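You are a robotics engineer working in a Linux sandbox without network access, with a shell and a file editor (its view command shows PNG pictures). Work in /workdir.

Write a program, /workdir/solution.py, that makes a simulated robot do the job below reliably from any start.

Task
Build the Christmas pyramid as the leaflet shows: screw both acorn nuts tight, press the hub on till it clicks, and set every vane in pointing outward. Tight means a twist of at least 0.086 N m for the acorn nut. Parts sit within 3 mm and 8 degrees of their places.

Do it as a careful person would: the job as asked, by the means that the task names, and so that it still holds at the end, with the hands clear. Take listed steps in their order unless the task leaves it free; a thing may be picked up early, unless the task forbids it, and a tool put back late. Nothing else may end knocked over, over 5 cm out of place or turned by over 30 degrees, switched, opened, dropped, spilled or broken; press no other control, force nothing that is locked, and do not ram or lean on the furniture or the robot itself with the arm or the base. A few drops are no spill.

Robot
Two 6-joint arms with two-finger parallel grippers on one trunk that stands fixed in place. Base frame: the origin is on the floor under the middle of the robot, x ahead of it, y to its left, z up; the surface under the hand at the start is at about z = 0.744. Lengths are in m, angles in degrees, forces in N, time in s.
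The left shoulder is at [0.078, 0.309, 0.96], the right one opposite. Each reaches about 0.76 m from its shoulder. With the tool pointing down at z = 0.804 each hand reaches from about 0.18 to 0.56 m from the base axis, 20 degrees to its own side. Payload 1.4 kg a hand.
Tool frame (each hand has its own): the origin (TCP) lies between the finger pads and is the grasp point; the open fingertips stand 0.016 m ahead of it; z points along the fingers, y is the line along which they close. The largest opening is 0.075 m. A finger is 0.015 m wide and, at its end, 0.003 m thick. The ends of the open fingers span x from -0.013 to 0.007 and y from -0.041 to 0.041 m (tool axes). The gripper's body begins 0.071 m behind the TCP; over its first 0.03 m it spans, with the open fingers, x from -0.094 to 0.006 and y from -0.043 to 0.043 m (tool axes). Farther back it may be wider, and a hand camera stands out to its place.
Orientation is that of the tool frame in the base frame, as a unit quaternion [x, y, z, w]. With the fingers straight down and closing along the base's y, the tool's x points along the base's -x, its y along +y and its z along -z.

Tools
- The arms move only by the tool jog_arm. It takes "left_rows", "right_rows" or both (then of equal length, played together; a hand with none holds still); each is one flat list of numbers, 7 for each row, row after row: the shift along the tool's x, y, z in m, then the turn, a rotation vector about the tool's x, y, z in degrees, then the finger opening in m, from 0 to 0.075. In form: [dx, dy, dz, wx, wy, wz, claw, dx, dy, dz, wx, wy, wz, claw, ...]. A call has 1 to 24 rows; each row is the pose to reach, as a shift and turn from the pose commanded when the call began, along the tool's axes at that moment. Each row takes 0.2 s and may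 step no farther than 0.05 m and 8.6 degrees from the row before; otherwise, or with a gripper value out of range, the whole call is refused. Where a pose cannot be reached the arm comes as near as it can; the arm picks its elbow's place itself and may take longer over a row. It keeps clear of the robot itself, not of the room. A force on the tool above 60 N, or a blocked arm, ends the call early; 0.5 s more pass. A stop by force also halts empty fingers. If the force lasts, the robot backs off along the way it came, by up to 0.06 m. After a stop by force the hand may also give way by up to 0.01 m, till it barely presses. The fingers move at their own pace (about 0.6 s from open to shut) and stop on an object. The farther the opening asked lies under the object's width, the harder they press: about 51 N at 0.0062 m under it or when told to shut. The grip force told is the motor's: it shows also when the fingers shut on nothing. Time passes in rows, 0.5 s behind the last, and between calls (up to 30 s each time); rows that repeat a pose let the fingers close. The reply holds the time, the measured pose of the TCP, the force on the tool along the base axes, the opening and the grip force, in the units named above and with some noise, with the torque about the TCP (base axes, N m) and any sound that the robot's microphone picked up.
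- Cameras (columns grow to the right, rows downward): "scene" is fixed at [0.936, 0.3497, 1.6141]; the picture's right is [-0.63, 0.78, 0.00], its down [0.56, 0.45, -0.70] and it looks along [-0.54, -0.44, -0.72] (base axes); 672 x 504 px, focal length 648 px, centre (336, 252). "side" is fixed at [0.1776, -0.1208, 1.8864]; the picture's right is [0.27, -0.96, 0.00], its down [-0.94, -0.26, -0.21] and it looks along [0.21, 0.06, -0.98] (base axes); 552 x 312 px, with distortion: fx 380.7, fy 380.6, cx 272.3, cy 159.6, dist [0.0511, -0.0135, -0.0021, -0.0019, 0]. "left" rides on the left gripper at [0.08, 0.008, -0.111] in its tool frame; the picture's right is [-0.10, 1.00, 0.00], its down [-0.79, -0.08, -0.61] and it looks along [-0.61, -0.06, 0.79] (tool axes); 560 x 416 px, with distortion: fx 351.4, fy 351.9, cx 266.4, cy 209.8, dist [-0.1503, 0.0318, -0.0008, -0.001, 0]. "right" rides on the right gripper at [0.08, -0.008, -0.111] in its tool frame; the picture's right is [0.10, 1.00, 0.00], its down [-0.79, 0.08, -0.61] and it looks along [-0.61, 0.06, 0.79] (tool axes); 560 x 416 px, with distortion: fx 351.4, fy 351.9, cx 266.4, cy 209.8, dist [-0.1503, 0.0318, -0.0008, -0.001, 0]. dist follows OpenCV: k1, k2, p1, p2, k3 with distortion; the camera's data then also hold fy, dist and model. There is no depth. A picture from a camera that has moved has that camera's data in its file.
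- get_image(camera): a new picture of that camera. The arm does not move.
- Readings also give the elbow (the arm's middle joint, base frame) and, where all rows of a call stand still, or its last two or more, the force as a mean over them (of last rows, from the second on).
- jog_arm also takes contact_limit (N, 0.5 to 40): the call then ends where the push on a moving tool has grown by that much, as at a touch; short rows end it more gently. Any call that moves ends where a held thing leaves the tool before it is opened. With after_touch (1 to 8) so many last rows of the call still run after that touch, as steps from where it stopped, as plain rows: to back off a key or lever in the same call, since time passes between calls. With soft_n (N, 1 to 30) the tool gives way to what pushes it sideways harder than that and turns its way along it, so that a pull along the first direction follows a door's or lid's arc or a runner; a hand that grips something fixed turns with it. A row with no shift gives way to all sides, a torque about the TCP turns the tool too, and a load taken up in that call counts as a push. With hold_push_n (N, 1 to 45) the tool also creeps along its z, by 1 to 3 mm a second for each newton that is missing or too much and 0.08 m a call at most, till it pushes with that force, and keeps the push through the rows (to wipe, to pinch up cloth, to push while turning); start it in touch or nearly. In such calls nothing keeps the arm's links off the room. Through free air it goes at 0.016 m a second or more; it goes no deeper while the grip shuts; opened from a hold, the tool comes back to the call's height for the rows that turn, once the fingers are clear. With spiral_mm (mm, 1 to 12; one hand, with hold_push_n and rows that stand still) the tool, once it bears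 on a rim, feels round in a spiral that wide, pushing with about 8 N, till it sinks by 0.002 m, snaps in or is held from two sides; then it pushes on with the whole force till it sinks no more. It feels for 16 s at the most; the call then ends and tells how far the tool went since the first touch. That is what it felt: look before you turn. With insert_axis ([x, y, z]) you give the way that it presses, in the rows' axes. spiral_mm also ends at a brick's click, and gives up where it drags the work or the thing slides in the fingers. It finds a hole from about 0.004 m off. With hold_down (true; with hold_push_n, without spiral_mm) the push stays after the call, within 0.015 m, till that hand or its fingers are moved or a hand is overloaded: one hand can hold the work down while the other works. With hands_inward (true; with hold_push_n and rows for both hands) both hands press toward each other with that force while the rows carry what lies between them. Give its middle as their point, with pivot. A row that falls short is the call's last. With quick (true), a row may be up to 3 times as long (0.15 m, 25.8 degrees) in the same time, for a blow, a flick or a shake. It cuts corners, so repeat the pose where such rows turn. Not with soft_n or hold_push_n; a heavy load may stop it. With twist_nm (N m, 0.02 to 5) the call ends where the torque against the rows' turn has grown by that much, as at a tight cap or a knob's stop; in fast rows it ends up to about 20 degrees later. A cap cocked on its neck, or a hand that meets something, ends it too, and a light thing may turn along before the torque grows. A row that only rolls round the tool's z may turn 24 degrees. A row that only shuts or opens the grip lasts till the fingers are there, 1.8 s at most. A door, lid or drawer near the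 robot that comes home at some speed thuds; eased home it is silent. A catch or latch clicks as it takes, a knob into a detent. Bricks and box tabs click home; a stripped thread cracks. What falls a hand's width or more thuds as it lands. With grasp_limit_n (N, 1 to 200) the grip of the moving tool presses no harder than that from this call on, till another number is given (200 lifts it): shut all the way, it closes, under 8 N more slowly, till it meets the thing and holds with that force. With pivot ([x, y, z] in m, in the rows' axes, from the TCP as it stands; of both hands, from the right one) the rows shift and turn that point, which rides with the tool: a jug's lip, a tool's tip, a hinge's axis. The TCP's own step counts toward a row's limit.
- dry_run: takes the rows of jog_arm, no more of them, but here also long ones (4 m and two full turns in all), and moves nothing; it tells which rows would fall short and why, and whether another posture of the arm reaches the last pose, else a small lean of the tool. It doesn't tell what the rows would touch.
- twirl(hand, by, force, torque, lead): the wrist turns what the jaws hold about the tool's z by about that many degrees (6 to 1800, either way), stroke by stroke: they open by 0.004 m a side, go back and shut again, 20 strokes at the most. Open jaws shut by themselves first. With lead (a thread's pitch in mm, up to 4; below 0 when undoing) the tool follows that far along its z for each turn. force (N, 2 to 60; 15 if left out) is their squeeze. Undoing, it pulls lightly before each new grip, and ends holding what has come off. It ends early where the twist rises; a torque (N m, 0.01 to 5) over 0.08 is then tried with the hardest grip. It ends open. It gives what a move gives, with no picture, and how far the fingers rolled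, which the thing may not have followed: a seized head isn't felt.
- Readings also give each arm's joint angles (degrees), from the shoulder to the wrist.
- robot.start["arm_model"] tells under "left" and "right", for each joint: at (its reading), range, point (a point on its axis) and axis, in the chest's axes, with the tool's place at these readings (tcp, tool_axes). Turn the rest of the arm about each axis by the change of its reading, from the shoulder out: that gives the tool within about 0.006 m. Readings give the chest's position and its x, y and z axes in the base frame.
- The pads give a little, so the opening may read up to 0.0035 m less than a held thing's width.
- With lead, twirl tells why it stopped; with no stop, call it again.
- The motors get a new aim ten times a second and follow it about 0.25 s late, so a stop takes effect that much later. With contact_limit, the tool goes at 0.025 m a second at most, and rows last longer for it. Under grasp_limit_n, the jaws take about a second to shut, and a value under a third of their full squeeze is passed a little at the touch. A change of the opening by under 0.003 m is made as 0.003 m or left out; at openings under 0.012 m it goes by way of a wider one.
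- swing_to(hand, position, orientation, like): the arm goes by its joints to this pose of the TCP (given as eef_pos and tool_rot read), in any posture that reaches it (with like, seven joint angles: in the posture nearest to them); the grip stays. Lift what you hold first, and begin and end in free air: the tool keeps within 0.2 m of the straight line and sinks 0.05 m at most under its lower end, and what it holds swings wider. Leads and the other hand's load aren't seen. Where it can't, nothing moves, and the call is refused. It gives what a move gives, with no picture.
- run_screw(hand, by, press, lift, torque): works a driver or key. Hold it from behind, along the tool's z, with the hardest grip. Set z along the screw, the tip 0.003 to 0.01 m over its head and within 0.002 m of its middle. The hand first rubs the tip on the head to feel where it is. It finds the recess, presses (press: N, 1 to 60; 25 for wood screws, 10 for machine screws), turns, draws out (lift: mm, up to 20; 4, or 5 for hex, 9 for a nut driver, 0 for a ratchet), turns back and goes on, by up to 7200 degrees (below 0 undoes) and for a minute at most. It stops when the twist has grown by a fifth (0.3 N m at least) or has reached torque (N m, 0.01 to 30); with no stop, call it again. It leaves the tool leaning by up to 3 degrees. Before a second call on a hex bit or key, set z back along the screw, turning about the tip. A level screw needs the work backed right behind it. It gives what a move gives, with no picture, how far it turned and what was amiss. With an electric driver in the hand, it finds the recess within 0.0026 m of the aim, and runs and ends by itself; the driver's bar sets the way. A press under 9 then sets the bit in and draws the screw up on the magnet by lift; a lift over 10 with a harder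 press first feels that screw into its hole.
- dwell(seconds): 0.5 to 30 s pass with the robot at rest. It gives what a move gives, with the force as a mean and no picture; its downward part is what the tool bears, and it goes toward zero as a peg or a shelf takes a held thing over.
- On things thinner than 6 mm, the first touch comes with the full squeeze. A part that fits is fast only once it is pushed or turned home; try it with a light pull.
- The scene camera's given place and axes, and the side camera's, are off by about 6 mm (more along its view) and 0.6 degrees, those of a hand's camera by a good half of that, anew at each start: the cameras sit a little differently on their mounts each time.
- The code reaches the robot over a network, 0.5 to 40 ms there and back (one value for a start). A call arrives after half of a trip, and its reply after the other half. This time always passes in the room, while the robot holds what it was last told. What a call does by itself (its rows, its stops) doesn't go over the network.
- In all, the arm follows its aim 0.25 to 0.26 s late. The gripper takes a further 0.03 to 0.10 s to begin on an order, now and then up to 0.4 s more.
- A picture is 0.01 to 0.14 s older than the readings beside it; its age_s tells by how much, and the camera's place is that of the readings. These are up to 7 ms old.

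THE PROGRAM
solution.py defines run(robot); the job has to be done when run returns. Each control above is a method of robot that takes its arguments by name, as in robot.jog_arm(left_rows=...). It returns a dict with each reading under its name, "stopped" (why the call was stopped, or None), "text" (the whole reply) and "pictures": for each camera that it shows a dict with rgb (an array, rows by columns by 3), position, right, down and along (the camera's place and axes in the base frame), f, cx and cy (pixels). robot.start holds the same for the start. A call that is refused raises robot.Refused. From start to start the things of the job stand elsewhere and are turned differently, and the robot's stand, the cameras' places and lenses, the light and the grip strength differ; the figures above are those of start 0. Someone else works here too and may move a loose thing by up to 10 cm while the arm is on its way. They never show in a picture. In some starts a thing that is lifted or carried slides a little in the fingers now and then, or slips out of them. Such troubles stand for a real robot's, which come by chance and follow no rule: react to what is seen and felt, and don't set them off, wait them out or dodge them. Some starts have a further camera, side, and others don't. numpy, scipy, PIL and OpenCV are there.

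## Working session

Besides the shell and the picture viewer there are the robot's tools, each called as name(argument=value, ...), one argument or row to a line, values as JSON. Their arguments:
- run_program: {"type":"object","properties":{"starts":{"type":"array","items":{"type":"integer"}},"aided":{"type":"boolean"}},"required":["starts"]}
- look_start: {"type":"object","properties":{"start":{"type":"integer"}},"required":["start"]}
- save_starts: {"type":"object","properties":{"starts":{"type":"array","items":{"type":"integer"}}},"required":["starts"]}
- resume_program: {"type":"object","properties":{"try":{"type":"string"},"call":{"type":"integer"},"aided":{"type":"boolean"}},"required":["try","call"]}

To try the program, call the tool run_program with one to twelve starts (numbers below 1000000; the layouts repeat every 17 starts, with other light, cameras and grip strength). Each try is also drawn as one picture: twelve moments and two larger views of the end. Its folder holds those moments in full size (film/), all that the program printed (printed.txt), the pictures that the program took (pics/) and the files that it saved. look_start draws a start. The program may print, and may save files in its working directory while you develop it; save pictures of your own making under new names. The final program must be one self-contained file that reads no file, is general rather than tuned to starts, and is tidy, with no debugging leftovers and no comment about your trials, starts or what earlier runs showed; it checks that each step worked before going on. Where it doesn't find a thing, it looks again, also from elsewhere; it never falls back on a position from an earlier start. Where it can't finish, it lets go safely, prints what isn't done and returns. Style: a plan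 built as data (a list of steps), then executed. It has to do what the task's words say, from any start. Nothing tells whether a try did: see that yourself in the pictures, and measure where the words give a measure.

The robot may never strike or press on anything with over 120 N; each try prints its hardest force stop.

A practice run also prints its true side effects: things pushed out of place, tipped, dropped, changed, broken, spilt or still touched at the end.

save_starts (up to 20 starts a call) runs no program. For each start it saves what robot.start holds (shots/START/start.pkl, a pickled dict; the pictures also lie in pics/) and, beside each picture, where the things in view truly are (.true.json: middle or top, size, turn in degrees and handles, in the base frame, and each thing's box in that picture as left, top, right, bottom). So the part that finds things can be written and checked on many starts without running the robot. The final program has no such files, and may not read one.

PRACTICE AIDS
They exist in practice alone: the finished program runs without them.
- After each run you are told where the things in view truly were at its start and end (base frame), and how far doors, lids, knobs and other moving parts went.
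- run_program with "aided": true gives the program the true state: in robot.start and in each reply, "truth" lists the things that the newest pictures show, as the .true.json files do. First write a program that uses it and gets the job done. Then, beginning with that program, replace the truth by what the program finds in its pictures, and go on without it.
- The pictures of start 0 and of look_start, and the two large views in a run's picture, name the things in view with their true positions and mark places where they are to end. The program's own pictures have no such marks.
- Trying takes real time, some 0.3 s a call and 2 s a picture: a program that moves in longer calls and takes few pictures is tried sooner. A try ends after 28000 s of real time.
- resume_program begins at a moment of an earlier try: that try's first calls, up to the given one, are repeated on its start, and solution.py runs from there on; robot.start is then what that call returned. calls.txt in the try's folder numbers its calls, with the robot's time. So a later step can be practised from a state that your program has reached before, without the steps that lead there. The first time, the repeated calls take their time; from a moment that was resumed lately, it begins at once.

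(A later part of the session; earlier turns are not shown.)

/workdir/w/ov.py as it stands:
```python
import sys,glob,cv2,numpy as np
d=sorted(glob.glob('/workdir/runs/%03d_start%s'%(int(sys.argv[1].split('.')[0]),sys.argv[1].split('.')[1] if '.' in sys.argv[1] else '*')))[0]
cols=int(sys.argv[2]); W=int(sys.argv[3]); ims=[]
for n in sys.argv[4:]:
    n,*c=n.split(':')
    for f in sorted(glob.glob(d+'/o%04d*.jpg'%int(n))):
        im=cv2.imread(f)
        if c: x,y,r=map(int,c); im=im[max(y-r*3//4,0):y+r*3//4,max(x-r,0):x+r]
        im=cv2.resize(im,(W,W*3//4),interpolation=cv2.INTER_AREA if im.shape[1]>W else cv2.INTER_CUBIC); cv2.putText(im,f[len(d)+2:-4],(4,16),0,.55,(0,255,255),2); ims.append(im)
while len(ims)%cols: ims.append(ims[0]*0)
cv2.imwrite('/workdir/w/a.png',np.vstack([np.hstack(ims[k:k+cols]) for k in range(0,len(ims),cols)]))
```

```bash
cd /workdir && cat src/80_find.py; cd w; python ov.py 43.94 3 480 744 746 748 750 752 766
```

```text
# ---------------------------------------------------------------------------
# Finding the kit and its loose parts.
# ---------------------------------------------------------------------------

def grid(xs, ys, step, z=0.0):
    return np.stack(np.meshgrid(np.arange(*xs, step), np.arange(*ys, step), z, indexing="ij"), axis=-1)[:, :, 0]


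def all_ways(step):
    """Turns that point the z axis every way, about a step apart."""
    return [spin(yaw) @ pose(rot(tilt * Y)) for tilt in np.arange(0, np.pi + step / 2, step)
            for yaw in np.linspace(0, 2 * np.pi, int(2 * np.pi * abs(np.sin(tilt)) / step) + 1, endpoint=False)]


def peaks(values, window, count):
    """Indices of the highest local maxima of a map."""
    values = values.astype(np.float32)
    found = np.argwhere((values >= cv2.dilate(values, np.ones((window, window), np.uint8))) & (values > 0))
    return tuple(found[np.argsort(-values[tuple(found.T)])[:count]].T)


# Where to look: x and y on the board (mm), distance (m), steepness and swing (degrees).
FIRST_LOOKS = {"right": [(-30, -120, 0.36, 60, 0), (0, 0, 0.3, 50, 20)], "left": [(0, 90, 0.38, 60, 0)]}
SWEEPS = [[(-80, 190, 0.32, 75, -20), (20, 300, 0.32, 65, -30), (-70, 370, 0.32, 75, 20), (40, 380, 0.32, 60, 10)],
          [(60, 470, 0.32, 60, -20), (-120, 470, 0.32, 70, -20), (-170, 290, 0.32, 80, 0), (-150, 110, 0.32, 70, 20),
           (90, 190, 0.34, 60, 20)],
          [(-120, -30, 0.32, 70, -20), (80, -80, 0.34, 60, -20), (-70, -200, 0.32, 70, 20), (60, -300, 0.32, 60, 0),
           (-90, -380, 0.32, 70, -20)]]


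class Finder:
    CERTAIN, LIKELY, POSSIBLE = 0.63, 0.54, 0.42
    CELL = 0.09

    def __init__(self, bench, planner):
        self.bench, self.planner = bench, planner

    # The kit, from the fixed cameras.

    def kit_guesses(self, view, things):
        """Looks for the base's round rim, then turns the rest of the kit about it."""
        places = grid((0.2, 0.8), (-0.4, 0.4), 8 * MM, TABLE_HEIGHT + BOARD_THICKNESS * MM)
        rim, tangents = Rim((0, 0, BASE_TOP), BASE_RADIUS).edges(Z, 16 * MM)
        places = places[peaks(view.matches(places[:, :, None] + rim, tangents, 2.5).mean(axis=-1), 7, 8)]
        guesses = []
        for place in places:
            self.bench.kit.local = shift(place)
            outlines = [Outline(view, thing, things, 8) for thing in things]
            points = np.vstack([apply(o.thing.local, o.points) for o in outlines])
            tangents = np.vstack([o.tangents for o in outlines])
            turns = spin(np.radians(np.arange(-30, 31, 1.5)))
            poses = shift(place + grid((-0.008, 0.01), (-0.008, 0.01), 0.008).reshape(-1, 1, 3)) @ turns
            scores = view.matches(apply(poses, points), apply(turns, tangents), 2.0).sum(axis=-1) / (len(points) + 30)
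            guesses.append((scores.max() - np.median(scores), poses.reshape(-1, 4, 4)[np.argmax(scores)]))
        return [guess for _, guess in sorted(guesses, key=lambda entry: -entry[0])[:2]]

    def fit_kit(self, pictures):
        """Fits the kit to the fixed cameras' pictures. Tells whether it is there."""
        bench = self.bench
        views = [View(picture, Node(camera_pose(picture), spread(7, 0.5)), bench.robot_nodes() + [bench.trunk])
                 for picture in pictures]
        things, found = [bench.tray, bench.base] + bench.parts, []
        bench.kit.cov = spread((15, 15, 9), (0, 0, 1.5))
        for guess in [guess for view in views for guess in self.kit_guesses(view, things)]:
            bench.kit.local = guess
            fit = Fit(views, things, [bench.kit] + [view.camera for view in views], things)
            fit.search(200, 8).search(20, 3).refine()
            found.append((fit.quality, bench.kit.local))
            fit.undo()
            if fit.quality > 0.6:
                break
        quality, bench.kit.local = max(found, key=lambda entry: entry[0], default=(0, np.eye(4)))
        return quality > 0.5

    def find_kit(self):
        robot = self.bench.robot
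        names = [name for name in robot.start["pictures"] if name not in HANDS]
        if not self.fit_kit([robot.start["pictures"][name] for name in names]):
            self.bench.kit.local = shift(-Z)
            for hand in self.bench.hands:
                hand.glide(shift(0.05 * Z) @ hand.pose, step=12 * MM)
                self.planner.park(hand)
            if not self.fit_kit([robot.get_image(camera=name)["pictures"][name] for name in names]):
                raise Trouble("the kit is nowhere to be seen")

    # Loose parts, in views that are at hand.

    def bare(self, view):
        """Which pixels show the table, the board or the base, away from all that is known to be there."""
        bench = self.bench
        coarse = grid((4, view.size[0] + 4), (4, view.size[1] + 4), 8)[..., :2]
        rays, height = view.rays(coarse), view.camera.position[2] - bench.kit.position[2] - MM
        ends = view.camera.position + rays * height / np.maximum(-rays[:, 2:], 0.25)
        known = view.blockers + [thing for thing in bench.things if thing is not bench.base]
        bare = (view.visible(ends, known) & (rays[:, 2] < -0.35)).reshape(coarse.shape[:2])
        bare = np.kron(bare.T, np.ones((8, 8), np.uint8))[:view.size[1], :view.size[0]]
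        rims = view.pixels(apply(bench.base.pose, Outline(view, bench.base, []).points))[0].astype(int)
        bare[rims[:, 1], rims[:, 0]] = 0
        return cv2.erode(bare, np.ones((13, 13), np.uint8))

    def seeds(self, patch, views, bares):
        """Places where the views agree on a patch of this paint and size."""
        bench, step = self.bench, 4 * MM
        places = apply(bench.kit.pose, grid((-0.25, 0.18), (-0.56, 0.6), step))
        places[..., 2] = bench.floor(places) + 13 * MM
        total, count = np.zeros(places.shape[:2]), np.zeros(places.shape[:2])
        for view, bare in zip(views, bares):
            pixels, seen = view.pixels(places)
            columns, rows = pixels[seen].astype(int).T
            signs = view.painted(patch.paint) * bare if patch.paint else view.ringed(bare, patch.radius * MM, places[..., 2].mean())
            total[seen] += signs[rows, columns]
            count[seen] += 0.3 + 0.7 * bare[rows, columns]
        total, count = (cv2.GaussianBlur(a, (0, 0), 0.25 * patch.radius * MM / step) for a in (total, count))
        return places[peaks(total / (count + 0.7) - 0.03, 7, 14)]

    def lies(self, part, seed, views):
        """The likeliest ways for a part to rest with its patch near the seed: standing, lying and leaning."""
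        kind, bench = part.kind, self.bench
        own = spin(np.radians(np.arange(0, 360 / kind.folds, 12) if kind.folds else [0]))
        yaws = spin(np.radians(np.arange(0, 360, 30 if part.shape.radius < 0.05 else 12)))
        groups = [(own, 1), ([yaw @ tilted(rest) for rest in kind.rests for yaw in yaws], 2)]
        downhill = bench.downhill(seed, kind.patch.radius * MM + 4 * MM)
        if downhill is not None:
            groups.append(([pose(rot(np.cross(Z, downhill) * tilt * DEG)) @ turn for tilt in (15, 25, 35) for turn in own], 1))
        reach = max(8, 0.3 * kind.patch.radius) * MM
        shifts, likeliest = grid((-reach, reach + MM), (-reach, reach + MM), 2.6 * MM).reshape(-1, 1, 3), []
        for turns, count in groups:
            found = []
            for turn in turns:
                where, scores = bench.landed(part.shape, shift(seed) @ turn @ inverse(at(*kind.patch.point))), 0
                for view in views:
                    points, tangents = part.shape.edges(apply(inverse(where), view.camera.position), part.shape.radius / 9)
                    scores += view.matches(apply(where, points) + shifts, apply(turn, tangents), 2.0).mean(axis=1)
                found.append((scores.max(), shift(shifts[np.argmax(scores), 0]) @ where))
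            likeliest += [where for _, where in sorted(found, key=lambda entry: -entry[0])[:count]]
        return likeliest

    def tumbles(self, part, centre, views, novelties):
        """Poses of a part, turned any way at all and with its middle in a cell round a point, and their scores."""
        shape, steps, shifts, found = part.shape, np.arange(-self.CELL / 2, self.CELL / 2, 3.5 * MM), [], []
        places = np.stack(np.meshgrid(steps, steps, steps), axis=-1).reshape(-1, 3)
        for view in views:
            moves = 3 * np.round((view.pixels(centre + places)[0] - view.pixels(centre)[0]) / 3).astype(int)
            shifts.append(np.unique(moves @ [1, view.size[0]], return_inverse=True))
        rolls = np.eye(4)
        if part.kind.turns == 1:
            longest = np.eye(3)[np.argmax(np.ptp(shape.corners, axis=0))]
            rolls = spin(np.radians(np.arange(0, 360, 30))) @ pose(tilt_onto(longest, Z))
        for turn in (np.array(all_ways(12 * DEG))[:, None] @ rolls).reshape(-1, 4, 4):
            where, scores = shift(centre) @ turn @ shift(-shape.centre), 0
            for view, novelty, (offsets, index) in zip(views, novelties, shifts):
                eye = apply(inverse(where), view.camera.position)
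                points, tangents = shape.edges(eye, shape.radius / 7)
                pixels, _, bins = view.strokes(apply(where, points), apply(turn, tangents))
                cells = bins * view.size.prod() + np.round(pixels).astype(int) @ [1, view.size[0]]
                lengths = np.sqrt(np.maximum(1 - (tangents @ unit(eye)) ** 2, 0))
                scores = scores + (lengths @ (novelty.take(cells[:, None] + offsets, mode="clip") - 0.35))[index]
            scores[places[:, 2] + apply(where, shape.corners)[:, 2].min() < self.bench.kit.position[2] - 18 * MM] = -np.inf
            found.append((scores.max(), shift(places[np.argmax(scores)]) @ where))
        return found

    def rummage(self, part, views):
        """A part that fell may lean on anything. Moves it to where it best explains the edges that nothing else does."""
        bench, middle, found = self.bench, part.middle, [(0, part.pose)]
        novelties, around = [view.novelty(bench.things, 3) for view in views], bench.things + [bench.table]
        heights = np.arange(bench.floor(middle) - 10 * MM, middle[2], self.CELL) + self.CELL / 2
        corners = itertools.product((-self.CELL / 2, self.CELL / 2), repeat=2)
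        cells = [np.r_[middle[:2] + corner, height] for corner in corners for height in heights]
        tumbles = [entry for cell in cells for entry in self.tumbles(part, cell, views, novelties)]
        for _, part.local in sorted(tumbles, key=lambda entry: -entry[0])[:60]:
            carried = lever(part.position - part.middle)
            fit = bench.measure(part, views, carried @ spread(4, 8) @ carried.T, tries=16)
            if abs(self.planner.gaps_to(around, apply(part.pose, part.dots), 0.0).min()) < 6 * MM:
                found.append((fit.evidence, part.local))
        _, part.local = max(found, key=lambda entry: entry[0])

    def examine(self, name, seed, views, guesses=()):
        """The part of this kind that best explains the edges round a seed, and how well it does."""
        bench, part = self.bench, Part(name, shift(seed))
        probes = seed + grid((-0.012, 0.013), (-0.012, 0.013), 0.012).reshape(-1, 3)
        worth = [view.visible(probes, view.blockers + bench.things).mean() / norm(view.camera.position - seed) for view in views]
        views = [views[k] for k in np.argsort(worth)[::-1][:3] if worth[k] > 0]
        if not views:
            return 0.0, part

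        def fitted(where, cov, bonus):
            part.local = where
            fit = bench.measure(part, views, cov, tries=16)
            merit = fit.quality * fit.count / (fit.count + 10) + bonus
            return fit.evidence + (bonus - part.kind.grain) * fit.count, merit, part.local, 3 * fit.covariance(part)

        found = [fitted(at(0, 0, 0.7) @ where, spread((4, 4, 0.4), (0.4, 0.4, 5)), 0.01) if where[2, 2] > 0.995
                 else fitted(where, spread((4, 4, 2), (5, 5, 12)), -0.01) for where in self.lies(part, seed, views)]
        found += [fitted(where, spread(3, 3), -0.04) for where in guesses]
        _, merit, where, _ = max(found, key=lambda entry: entry[0])
        if merit > 0.3:
            centre = np.array(part.kind.patch.point) * MM
            for turn in all_ways(30 * DEG) if part.kind.nests else [pose(where[:3, :3])]:
                tumbled, carried = shift(apply(where, centre)) @ turn @ shift(-centre), lever(-apply(turn, centre))
                found.append(fitted(tumbled, carried @ spread(3, 11) @ carried.T, -0.06))
        _, merit, where, cov = max(found, key=lambda entry: entry[0])
        if part.kind.turns > 1 and merit > self.POSSIBLE:
            rolled = where @ spin(np.linspace(0, 2 * np.pi / part.kind.turns, 30, endpoint=False))
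            where = max((fitted(each, spread(1, 0.5), 0) for each in rolled), key=lambda entry: entry[0])[2]
        part.local, part.cov = where, cov
        if not part.kind.folds:
            part.local = part.local @ spin(heading(part.local[2, :3]))
        inside = self.planner.gaps_to(bench.parts + [bench.leaflet], apply(part.pose, part.dots), 0.0) < -MM
        return merit * (inside.mean() < 0.15), part

    def spot(self, views):
        """Adds the missing parts that these views show, and looks closer at what may be one."""
        bench, doubtful, bares = self.bench, [], [self.bare(view) for view in views]
        for name, kind in KINDS.items():
            for seed in self.seeds(kind.patch, views, bares) if bench.missing(name) else ():
                if bench.missing(name):
                    merit, part = self.examine(name, seed, views)
                    if merit > self.CERTAIN:
                        part.sure = part.tilt < 2 * DEG and name != "nut"
                        bench.parts.append(part)
                    elif merit > self.POSSIBLE:
                        doubtful.append((merit, part))
        for _, part in sorted(doubtful, key=lambda entry: -entry[0]):
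            if bench.missing(part.name) and all(norm(part.middle - other.middle) > 18 * MM for other in bench.parts):
                bench.parts.append(part)
                self.inspect(part)

    # Going to look.

    def view_of(self, target, distance, steep, swing, hands=None):
        """A view of the target from the hand that gets the best one, as a list."""
        options = [(hand, *self.planner.viewpoint(hand, target, distance, steep, swing)) for hand in hands or self.bench.hands]
        hand, tool, cost = min(options, key=lambda option: option[2] + 20 * norm(target - option[0].arm.foot))
        if cost == np.inf:
            return []
        hand.opening = OPEN
        with contextlib.suppress(Trouble):
            self.planner.go(hand, tool)
        return [self.bench.look(hand)]

    def sweep(self, stops, hands=None):
        return [view for x, y, *how in stops for view in self.view_of(apply(self.bench.kit.pose, [x * MM, y * MM, 0]), *how, hands)]

    def inspect(self, part):
        """Looks at a loose part from two sides, and strikes it off if it is not there. Gives the views."""
        bench, drops = self.bench, np.arange(0, 0.4, 2 * MM)
        bench.parts.remove(part)
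        dots = apply(part.pose, part.dots) - drops[:, None, None] * Z
        drop = drops[np.argmax(self.planner.gaps_to(bench.things + [bench.table], dots, 0.0).min(axis=1) < 5 * MM)]
        part = Part(part.name, shift(-drop * Z) @ part.pose)
        bench.parts.append(part)
        views = [view for how in ((45, -40), (62, 40))
                 for view in self.view_of(part.patch, 0.21 + 1.2 * part.shape.radius, *how)]
        bench.parts.remove(part)
        merit, found = self.examine(part.name, part.patch, views, [part.pose])
        if views and merit < self.CERTAIN + 0.05:
            self.rummage(part, views)
            better, tumbled = self.examine(part.name, part.patch, views, [part.pose])
            if better > max(merit, self.LIKELY) + 0.06:
                merit, found = better, tumbled
        if merit > self.LIKELY:
            found.sure = True
            bench.parts.append(found)
        return views

    def search(self, views, near=None):
        """Looks for all missing parts: in these views, then over more and more of the table, from near a point on."""
        sweeps = SWEEPS
        if near is not None:
            near = apply(inverse(self.bench.kit.pose), near)[:2] / MM
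            sweeps = sorted(SWEEPS, key=lambda stops: norm(np.array(stops)[:, :2] - near).min())
        for stops in [[]] + sweeps:
            if any(self.bench.missing(name) for name in KINDS):
                views = views[-2:] + self.sweep(stops)
                self.spot(views)

    def find_shelf(self):
        """The robot's shelf may all but overhang the kit, so it pays to know its edge, and keep just off it."""
        bench, guess = self.bench, self.bench.trunk.local
        edge = np.array([0.19, bench.kit.position[1], 0.79])
        views = [view for hand, swing in zip(bench.hands, (10, 40)) for view in self.view_of(edge, 0.26, 55, swing, [hand])]
        bench.trunk.local = np.eye(4)
        fit = bench.measure(bench.trunk, views, spread((10, 0, 5), (0, 0, 0.7)), tries=300)
        margin = at(np.interp(fit.quality, (0.45, 0.7), (10, 4)), 0, 4)
        bench.trunk.local = margin @ bench.trunk.local if fit.quality > 0.45 and fit.count > 30 else guess

    def survey(self):
        """Finds the kit, lets each hand learn where it is from it, and finds the loose parts."""
        left, right = self.bench.hands
        self.find_kit()
        self.sweep(FIRST_LOOKS["right"], [right])
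        self.spot(self.sweep(FIRST_LOOKS["left"] + SWEEPS[0], [left]))
        self.find_shelf()
        self.search([])
```

View /workdir/w/a.png

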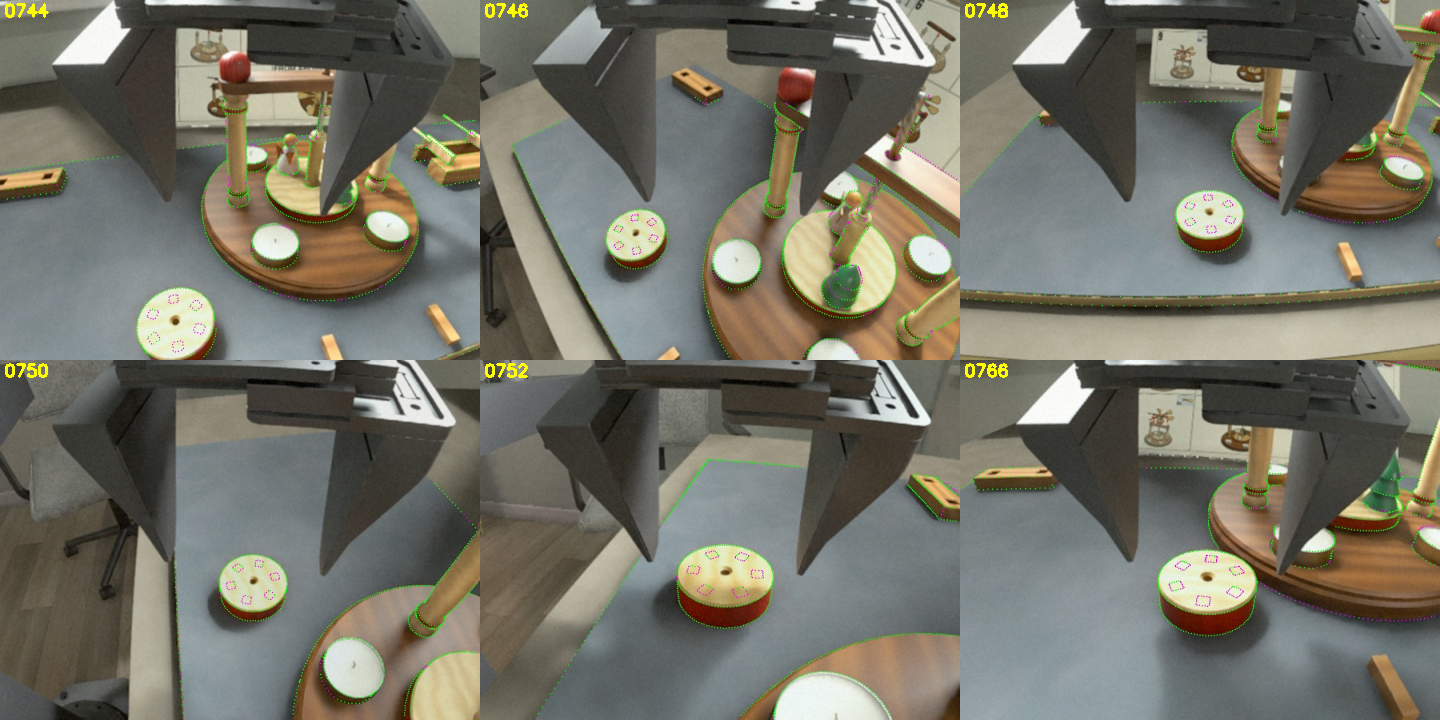

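```bash
cd /workdir && wc -l src/*.py && cat src/55_kinds.py
```

```text
   126 src/10_math.py
   192 src/20_shapes.py
    94 src/30_arm.py
   334 src/40_vision.py
    89 src/50_parts.py
   111 src/55_kinds.py
   300 src/60_hand.py
   167 src/65_bench.py
   243 src/70_plan.py
   296 src/80_find.py
   349 src/85_handle.py
   306 src/90_job.py
  2607 total


# A grip: where the pads lie on the part, how wide the part is there, how wide the jaws open for it and the way back
# to be clear of the part (mm), what it costs beside the part's other grips, and its roll about the part's x axis.
Grip = namedtuple("Grip", "point width opening back cost roll", defaults=(0,))
# The patch that a part is spotted by: its paint if it has a striking one, its middle and its radius (mm).
Patch = namedtuple("Patch", "paint point radius")


@dataclass(eq=False)
class Kind:
    shape: Shape
    count: int
    patch: Patch
    grips: list
    depth: float                           # how far it goes into or over its seat (mm)
    weight: float                          # N
    rests: list                            # tilts about x and y in which it can lie besides standing
    stops: int = 1                         # how many of these it may be put down in
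    settle: tuple = ()                     # a tilt from which it falls the right way when let go
    slant: float = 0.42                    # the sine of the steepest line along which jaws can close on it
    nests: tuple = ()                      # if it is as round as a ball: tilts in which it lies steady on a hole
    grain: float = 0                       # the share of an outline that its ribs bear out by chance
    squeeze: float = 30                    # N
    push: float = 4                        # N, to seat it
    folds: int = 0                         # how many turns about its axis look alike (0: all)
    turns: int = 0                         # in how many turns it fits its seat (0: all)
    yaws: tuple = tuple(range(0, 360, 15))  # the turns about its axis in which it can be gripped
    skews: tuple = ()                      # tilts about x and y that the closing pads may give it
    twist: float = 0                       # degrees that it is turned on its seat before it is let go
    play: tuple = (0.3, 0.3)               # mm and degrees that it can move once it is built in
    askew: float = 6.5                     # degrees that it may seem to be off, and yet be in its seat


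KINDS = {
    "carousel": Kind(carousel_shape(), 1, Patch(None, (0, 0, 9), 44),
                     [Grip((0, 0, 44), 13, 36, 50, 0), Grip((0, 0, 135), 4.8, 30, 45, 1)],
                     depth=PIN_TOP - WASHER_TOP, weight=0.5, rests=[(0, 106)], settle=(0, 20), folds=2,
                     play=((0.6, 0.6, 0.3), (0.6, 0.6, 7))),
    "hub": Kind(hub_shape(), 1, Patch(None, (0, 0, 12), 26), [Grip((0, 0, 10), 54, 72, 30, 0)],
                depth=HUB_BORE, weight=0.2, rests=[(0, 90), (0, 180)], settle=(0, 25), push=8, folds=6,
                play=((1.5, 1.5, 0.8), (0.7, 0.7, 7))),
    "tea light": Kind(light_shape(), 4, Patch(None, (0, 0, 13), 18),
                      [Grip((0, 0, 14.5), 37.8, 56, 30, 0), Grip((0, 0, 16), 37.8, 48, 30, 0.5)],
                      depth=CUP_DEPTH, weight=0.14, rests=[(0, 90)], settle=(0, 25), squeeze=12, askew=4.5),
    "spruce": Kind(spruce_shape(), 1, Patch("green", (0, 0, 21), 12),
                   [Grip((0, 0, 21), 23.5, 42, 48, 0), Grip((0, 0, 21), 23.5, 32, 48, 1)],
                   depth=RECESS_DEPTH, weight=0.06, rests=[(0, 101)], settle=(0, 16), squeeze=25, push=3),
    "nut": Kind(nut_shape(), 2, Patch("red", (0, 0, 8.5), 11),
                [Grip((0, 0, 11), 23.4, opening, 32, cost) for opening, cost in ((38, 0), (31, 1), (27, 2))],
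                depth=2.6, weight=0.05, rests=[(0, 139), (0, 180)], settle=(0, 40), nests=(101, 115), grain=0.15,
                squeeze=20, push=2.5, twist=90, play=((1.5, 1.5, 0.5), 0.2), askew=40),
    "angel": Kind(angel_shape(), 1, Patch(None, (0, 0, 21), 12),
                  [Grip((0, 0, 17), 24.5, 42, 52, 0), Grip((0, 0, 17), 24.5, 33, 52, 1)],
                  depth=RECESS_DEPTH, weight=0.06, rests=[(0, 99)], settle=(0, 17), squeeze=25, push=3),
    "pillar": Kind(pillar_shape(), 2, Patch(None, (0, 0, 62), 50),
                   [Grip((0, 0, 112), 20.5, 42, 50, 0)] + [Grip((0, 0, z), 17, 30, 40, 100 / z) for z in (92, 66, 44)],
                   depth=TENON, weight=0.25, rests=[(0, 90)], folds=4, turns=4, play=(0.5, (0.8, 0.8, 0))),
    "beam": Kind(beam_shape(), 1, Patch(None, (0, 0, 8), 60),
                 [Grip((0, y, 8), 24.5, 42, 60, abs(y) / 25) for y in (0, -22, 22, -44, 44)],
                 depth=WASHER_TOP + SPINDLE_TOP - BEAM_SEAT, weight=0.25, rests=[(0, 90)], folds=2, turns=1,
                 yaws=(90, 270), skews=((0, -9), (0, 9)), play=((2, 2, 0.3), (0.2, 0.2, 1))),
    "vane": Kind(vane_shape(), 6, Patch(None, (70, 0, 20), 22),
                 [Grip((x, 0, z), 6.9, 22, 35, cost) for x, z, cost in ((9, 21, 0), (16, 21, 0.3), (4, 23, 1))]
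                 + [Grip((14, 0, 15), 6.9, 22, 35, 3), Grip((15, -1.5, 18.2), 12.4, 19, 30, 0, 90)],
                 depth=PEG, weight=0.04, rests=[(-85, -13.5), (-36.6, 10.4), (140, 0), (164, 0)], stops=2,
                 settle=(-112, 0), slant=0.95, skews=((25, 0),), push=3,
                 folds=1, turns=1, yaws=(0, 180), play=(0.3, 2)),
}
ROTOR = ("carousel", "hub")
HOLDERS = {"vane": RACK_PEGS, "pillar": STAND_HOLES}


class Part(Node):
    """A piece of the kit. Once it is built in, it has a seat and rides on the piece that holds it."""

    def __init__(self, name, where, parent=None):
        self.kind = KINDS[name]
        super().__init__(where, spread((1, 1, 0.3), 0.3), parent, self.kind.shape, name)
        self.seat, self.sure, self.fast = None, parent is not None, False
        self.tried = 0  # added to the costs of holds like those that were tried on it
        low, high = self.shape.corners.min(axis=0), self.shape.corners.max(axis=0)
        axes = [np.linspace(a, b, 2 * int((b - a) / (14 * MM)) + 3) for a, b in zip(low, high)]
        dots = np.stack(np.meshgrid(*axes), axis=-1).reshape(-1, 3)
        self.dots = dots[self.shape.distance(dots, 4 * MM) < 2.5 * MM]

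    @property
    def tilt(self):
        return angle_between(self.axis, Z)

    @property
    def patch(self):
        return apply(self.pose, np.array(self.kind.patch.point) * MM)

    def home(self, seat):
        """The nearest pose in which the part fits a seat."""
        yaw, turns = heading((inverse(seat.pose) @ self.pose)[:3, 0]), self.kind.turns
        return seat.pose @ spin(yaw - wrapped(yaw, 2 * np.pi / turns) if turns else yaw)

    def sits_in(self, seat, proud=3.5):
        """Whether the part is at a seat, and stands out of it by less than so many millimetres."""
        miss = difference(self.pose, self.home(seat))
        return norm(miss[:2]) < 6 * MM and -8 < miss[2] / MM < proud and norm(miss[3:]) < self.kind.askew * DEG

    def build_in(self, seat):
        self.local, self.parent = inverse(seat.parent.pose) @ self.home(seat), seat.parent
        self.seat, self.sure, self.cov = seat, True, spread(*self.kind.play)

    def come_loose(self):
        self.fix_to(None)
        self.seat, self.sure = None, False
```

```bash
cd /workdir && cat src/90_job.py
```

```text
# ---------------------------------------------------------------------------
# The job: the leaflet as a list of steps, and how each kind of step is done.
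# ---------------------------------------------------------------------------

# A step: what is done, to which kind of part, and the part that takes it with the seats it has for it.
Step = namedtuple("Step", "action name host seats", defaults=(None, ()))


def make_plan():
    recesses = [at(side * RECESS_SPAN, 0, DISC_TOP - RECESS_DEPTH) for side in (-1, 1)]
    sockets = [spin(k * np.pi / 3) @ at(SOCKET_SPAN, 0, HUB_TOP - PEG) for k in range(6)]
    return [
        Step("set in", "carousel", "base", [at(0, 0, WASHER_TOP)]),
        Step("set in", "spruce", "carousel", recesses),
        Step("set in", "angel", "carousel", recesses),
        *[Step("set in", "tea light", "base", [at(x, y, BASE_TOP - CUP_DEPTH)]) for x, y in CUPS],
        *[Step("set in", "pillar", "base", [at(0, side * PILLAR_SPAN, BASE_TOP - TENON)]) for side in (-1, 1)],
        Step("check", "pyramid"),
        Step("set in", "beam", "base", [at(0, 0, BEAM_SEAT) @ spin(turn) for turn in (0, np.pi)]),
        *[Step("set in", "nut", "pillar", [at(0, 0, NUT_SEAT + THREAD_LENGTH)]), Step("screw tight", "nut")] * 2,
        Step("set in", "hub", "carousel", [at(0, 0, SPINDLE_TOP - HUB_BORE)]),
        Step("press home", "hub"),
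        *[Step("set in", "vane", "hub", sockets)] * 6,
        Step("check", "pyramid"),
    ]


class Job:
    ATTEMPTS = 10
    EASY, HARD = 4.0, 5.0
    RUNNING_TORQUE, TIGHT_READING = 0.05, 0.165

    def __init__(self, robot, plan):
        self.plan, self.results = plan, {}
        self.bench = Bench(robot)
        self.planner = Planner(self.bench)
        self.finder = Finder(self.bench, self.planner)
        self.handler = Handler(self.bench, self.planner)

    def undone(self):
        """The numbers of the steps that are not done, or whose parts have come loose since."""
        return [number for number in range(len(self.plan))
                if number not in self.results or not all(part.seat for part in self.results[number])]

    def carry_out(self):
        """Works through the plan. Each action gives the parts that it has seen to, or raises Trouble."""
        actions = {"set in": self.set_in, "screw tight": self.screw_tight, "press home": self.press_home,
                   "check": self.check}
        attempts = Counter()
        while self.undone() and attempts[self.undone()[0]] < self.ATTEMPTS:
            number = self.undone()[0]
            step = self.plan[number]
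            self.planner.leeway = np.clip(attempts[number] - 1, 0, 3) * MM
            try:
                self.handler.give_back()
                self.results[number] = actions[step.action](step, attempts[number])
            except Trouble as trouble:
                print(f"{step.action} {step.name}: {trouble}")
            attempts[number] += 1

    def withdraw(self):
        """Lets go of everything and takes the hands clear."""
        bench = self.bench
        with contextlib.suppress(Trouble, bench.robot.Refused):
            self.handler.give_back()
        for hand in 2 * sorted(bench.hands, key=lambda each: -norm(each.pose[:3, 3] - bench.base.position)):
            with contextlib.suppress(Trouble, bench.robot.Refused):
                self.planner.park(hand)

    def check(self, step, attempt):
        """Looks the pyramid over from both sides, for parts that have been knocked out of their seats."""
        bench, views = self.bench, []
        parts = [part for part in bench.parts if part.seat and part.name in ("spruce", "angel", "tea light", "vane")]
        middle = np.mean([part.middle for part in parts], axis=0)
        for hand in bench.hands:
            views += self.finder.view_of(middle, 0.36, 35, 0, [hand])
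        for name in ROTOR:
            for host in bench.built(name):
                bench.follow(host, views)
        for part in parts:
            if not bench.still_there(part, views, 0.42):
                part.come_loose()
                raise Trouble(f"a {part.name} is not seen in its seat")
        return parts

    def take_stock(self, name):
        """Makes sure of every loose part whose place is in doubt, and that one of this kind is at hand."""
        bench = self.bench
        for _ in range(12):
            doubtful = [part for part in bench.parts if not (part.sure or part.seat)]
            if not doubtful:
                break
            views = self.finder.inspect(doubtful[0])
            if bench.missing(doubtful[0].name):
                self.finder.search(views, doubtful[0].middle)
        if not bench.loose(name):
            self.finder.search([])
        if not bench.loose(name):
            raise Trouble(f"no {name} is to be seen")

    # Setting a part in.

    def free_seats(self, step):
        seats = [Node(local, parent=host) for host in self.bench.built(step.host) for local in step.seats]
        taken = [part.seat.position for part in self.bench.parts if part.seat]
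        return [seat for seat in seats if all(norm(seat.position - other) > 9 * MM for other in taken)]

    def set_in(self, step, attempt):
        bench, handler, seats = self.bench, self.handler, self.free_seats(step)
        for _ in range(7):
            self.take_stock(step.name)
            for part, seat in itertools.product(bench.loose(step.name), seats):
                if part.sits_in(seat):
                    part.build_in(seat)
                    return [part]
            part = self.take(step.name, seats, min(0.1 * attempt, 0.3))
            if part:
                break
        else:
            raise Trouble(f"the {step.name} cannot be brought to its seat")
        seat = handler.insert(seats)
        if part.kind.twist:
            handler.wind(-part.kind.twist * DEG, 2 * self.RUNNING_TORQUE)
        handler.let_go()
        part.build_in(seat)
        views = bench.looks(handler.watchers)
        bench.follow(seat.parent, views)
        if not bench.still_there(part, views, 0.48):
            part.come_loose()
            raise Trouble(f"the {part.name} is not seen in its seat")
        return [part]

    def take(self, name, seats, trust):
        """Picks up a part in a hold that serves a seat. Failing that, makes one move toward such a hold."""
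        handler, host, starts = self.handler, seats[0].parent, []
        parts = sorted(self.bench.loose(name), key=lambda part: norm(part.position[:2]))
        ends = handler.seat_costs(parts[0], [seat.pose for seat in seats]).min(axis=1, keepdims=True)
        for part in parts:
            starts.append(handler.start_costs(part).min(axis=1, keepdims=True))
            if (starts[-1] + ends).min() < self.EASY:
                break
        starts = np.concatenate(starts, axis=1)
        cost, (hold, index) = (starts + ends).min(), handler.cheapest(parts[0], starts + ends)
        if cost > self.HARD and host.name in ROTOR:
            angles = np.radians(np.arange(-180, 180, 30))
            ends = np.concatenate([handler.seat_costs(parts[0], [seats[0].pose]) for _ in self.rotor_at(angles)], axis=1)
            bearings = np.array([heading(seat.local[:3, 3]) for seat in seats])
            turns = np.array([min(wrapped(angle + bearings[0] - bearings), key=abs) for angle in angles])
            costs = (starts.min(axis=1, keepdims=True) + ends).min(axis=(0, 2, 3, 4)) + 0.3 * np.abs(turns)
            if costs.min() < cost - 1:
                return self.turn_rotor(turns[np.argmin(costs)], host)
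        if cost < np.inf:
            handler.pick(parts[index], hold, trust)
            return parts[index]
        part = parts[handler.cheapest(parts[0], starts)[1]]
        hold, where = handler.stopover(part, ends.min(axis=1, keepdims=True))
        if hold is None:
            return handler.shove(part)
        handler.pick(part, hold, trust)
        return handler.put_down(where)

    def rotor_at(self, angles):
        """Pictures the carousel, with all that rides on it, turned by each of these angles."""
        carousel = self.bench.built("carousel")[0]
        before = carousel.local
        for angle in angles:
            carousel.local = before @ spin(angle)
            yield angle
        carousel.local = before

    def turn_rotor(self, angle, host):
        """Turns the carousel by this angle, or a good share of it, holding any part that rides on it."""
        handler, carousel = self.handler, self.bench.built("carousel")[0]
        for turn in (angle, angle / 2, angle / 4):
            options = []
            for part in [part for part in self.bench.parts if part.rides_on(host)]:
                costs, samples = np.zeros(2), np.linspace(0, turn, int(abs(turn) / (35 * DEG)) + 2)
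                for _ in self.rotor_at(samples):
                    costs = np.maximum(handler.costs(part, [part.pose], 0, costs < np.inf).T, costs.T).T
                options.append((part, costs))
            part, costs = min(options, key=lambda option: option[1].min())
            if costs.min() < np.inf:
                break
        else:
            raise Trouble("the carousel cannot be turned")
        hold = handler.cheapest(part, costs)[0]
        self.bench.follow(host, handler.reach_for(part, hold))
        handler.close_on(part, hold, 15)
        angles = turn * np.sin(np.linspace(0, np.pi / 2, int(abs(turn) / (4 * DEG)) + 4)[1:]) ** 2
        hold.hand.glide(*[part.pose @ hold.tool for _ in self.rotor_at(angles)], step=15 * MM)
        carousel.local = carousel.local @ spin(turn)
        handler.let_go()
        self.bench.follow(host, [self.bench.look(hold.hand)])

    # Screwing a nut down.

    def turning_hold(self, nut):
        """A hold from which the hand can turn far clockwise, and how far."""
        costs = self.handler.costs(nut, [nut.pose], 0)
        worst = np.maximum.accumulate(np.concatenate([np.roll(costs, k, axis=3) for k in range(14)], axis=1), axis=1)
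        spans = np.radians(nut.kind.yaws[:14])
        worst += 12 / np.maximum(spans, 1e-3)[:, None, None, None]
        if worst.min() > 100:
            raise Trouble("no hand can turn the nut")
        hold, index = self.handler.cheapest(nut, worst)
        return hold, spans[index]

    def screw_tight(self, step, attempt):
        bench, handler = self.bench, self.handler
        nut = min(bench.built(step.name), key=lambda part: part.fast)
        hold, span = self.turning_hold(nut)
        hand, torque = hold.hand, self.RUNNING_TORQUE

        def postures(start, end, step):
            angles = np.linspace(start, end, int(abs(end - start) / (step * DEG)) + 2)[1:]
            return hand.solve(nut.pose @ spin(-angles) @ hold.tool)[0]

        def turned():
            return wrapped(-heading((inverse(nut.pose) @ hand.pose @ inverse(hold.tool))[:3, 0]) - span / 2) + span / 2

        bench.follow(nut, handler.reach_for(nut, hold))
        handler.close_on(nut, hold, 14)
        for stroke in range(int(10 * 2 * np.pi / span)):
            ran_free = hand.follow(postures(0, span, 8), twist_nm=torque)
            hand.jaws(hold.grip.width * MM + 12 * MM)
            hand.anchor()
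            nut.local[2, 3] = max(nut.local[2, 3] - THREAD_PITCH * MM * turned() / (2 * np.pi), NUT_SEAT * MM)
            nut.seat.local = shift(nut.local[2, 3] * Z)
            hand.follow(postures(turned(), 0, 8))
            if stroke % 3 == 0 or not ran_free:
                bench.jolt()
                bench.follow(nut, [bench.look(hand)])
            hand.glide(nut.pose @ hold.tool)
            handler.squeeze(nut, 280 * torque if ran_free else 35)
            if not ran_free:
                if self.twist(hand, postures(0, min(span, 50 * DEG), 2)):
                    handler.let_go()
                    nut.fast = True
                    return [nut]
                torque = min(torque + 0.015, 0.1)
        raise Trouble("the nut does not get tight")

    def twist(self, hand, postures):
        """Turns on through these postures till the torque shows that the nut is tight."""
        readings = [0.0, 0.0]
        for joints in postures:
            hand.follow([joints])
            readings.append(hand.torque[2])
            if np.mean(readings[-3:]) > self.TIGHT_READING:
                return True
        return False

    # Pressing the hub on.

    def press_home(self, step, attempt):
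        hub = self.bench.built(step.name)[0]
        if not any(hand.clicked for hand in self.bench.hands):
            self.press_on(hub)
        hub.local, hub.seat.local = (at(0, 0, -CLICK_TRAVEL) @ local for local in (hub.local, hub.seat.local))
        return [hub]

    def press_on(self, hub):
        """Presses on the middle of the hub with the fingertips, harder and harder, till it is heard to catch."""
        bench, options, tools = self.bench, [], fingertips_at(apply(hub.pose, HUB_TOP * MM * Z))
        for hand in bench.hands:
            costs = sum(self.planner.costs(hand, shift(up * Z) @ tools, SHUT, hub) for up in (0, LIFT)) / 2
            for k in np.argsort(costs)[:min(np.sum(costs < np.inf), 80)]:
                give = norm(hand.strain(hand.solve(tools[k])[0], -40 * Z)[3:])
                options.append((costs[k] + give / (5 * DEG), k, hand))
        if not options:
            raise Trouble("no hand reaches the hub")
        _, k, hand = min(options, key=lambda option: option[0])
        hand.opening = SHUT
        self.planner.go(hand, shift(LIFT * Z) @ tools[k])
        bench.follow(hub, [bench.look(hand)])
        top = apply(hub.pose, HUB_TOP * MM * Z)
        tool = fingertips_at(top)[k]
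        hand.glide(shift(15 * MM * Z) @ tool, shift(-2 * MM * Z) @ tool, step=2 * MM)
        for force in (8, 14, 20, 25, 30, 35, 40, 44, 48):
            hand.press(-force * Z, np.cross(top - apply(tool, PAD), -force * Z), rows=1)
            if hand.clicked or norm(hand.pose[:3, 3] - tool[:3, 3]) > 14 * MM:
                break
        for force in (8, 0):
            hand.press(-force * Z, rows=1)
        hand.glide(shift(LIFT * Z) @ hand.pose)
        bench.jolt()
        views = [bench.look(hand)]
        bench.follow(hub, views)
        if not hand.clicked:
            if not bench.still_there(hub, views, 0.42):
                hub.come_loose()
            raise Trouble("the hub was not heard to click")


def run(robot):
    job = Job(robot, make_plan())
    try:
        job.finder.survey()
        job.carry_out()
    except (Trouble, robot.Refused) as trouble:
        print(f"Stopped: {trouble}.")
    job.withdraw()
    undone = [f"{job.plan[number].action} {job.plan[number].name}" for number in job.undone()]
    print("Not done: " + ", ".join(undone) if undone else "The pyramid is built.")
```

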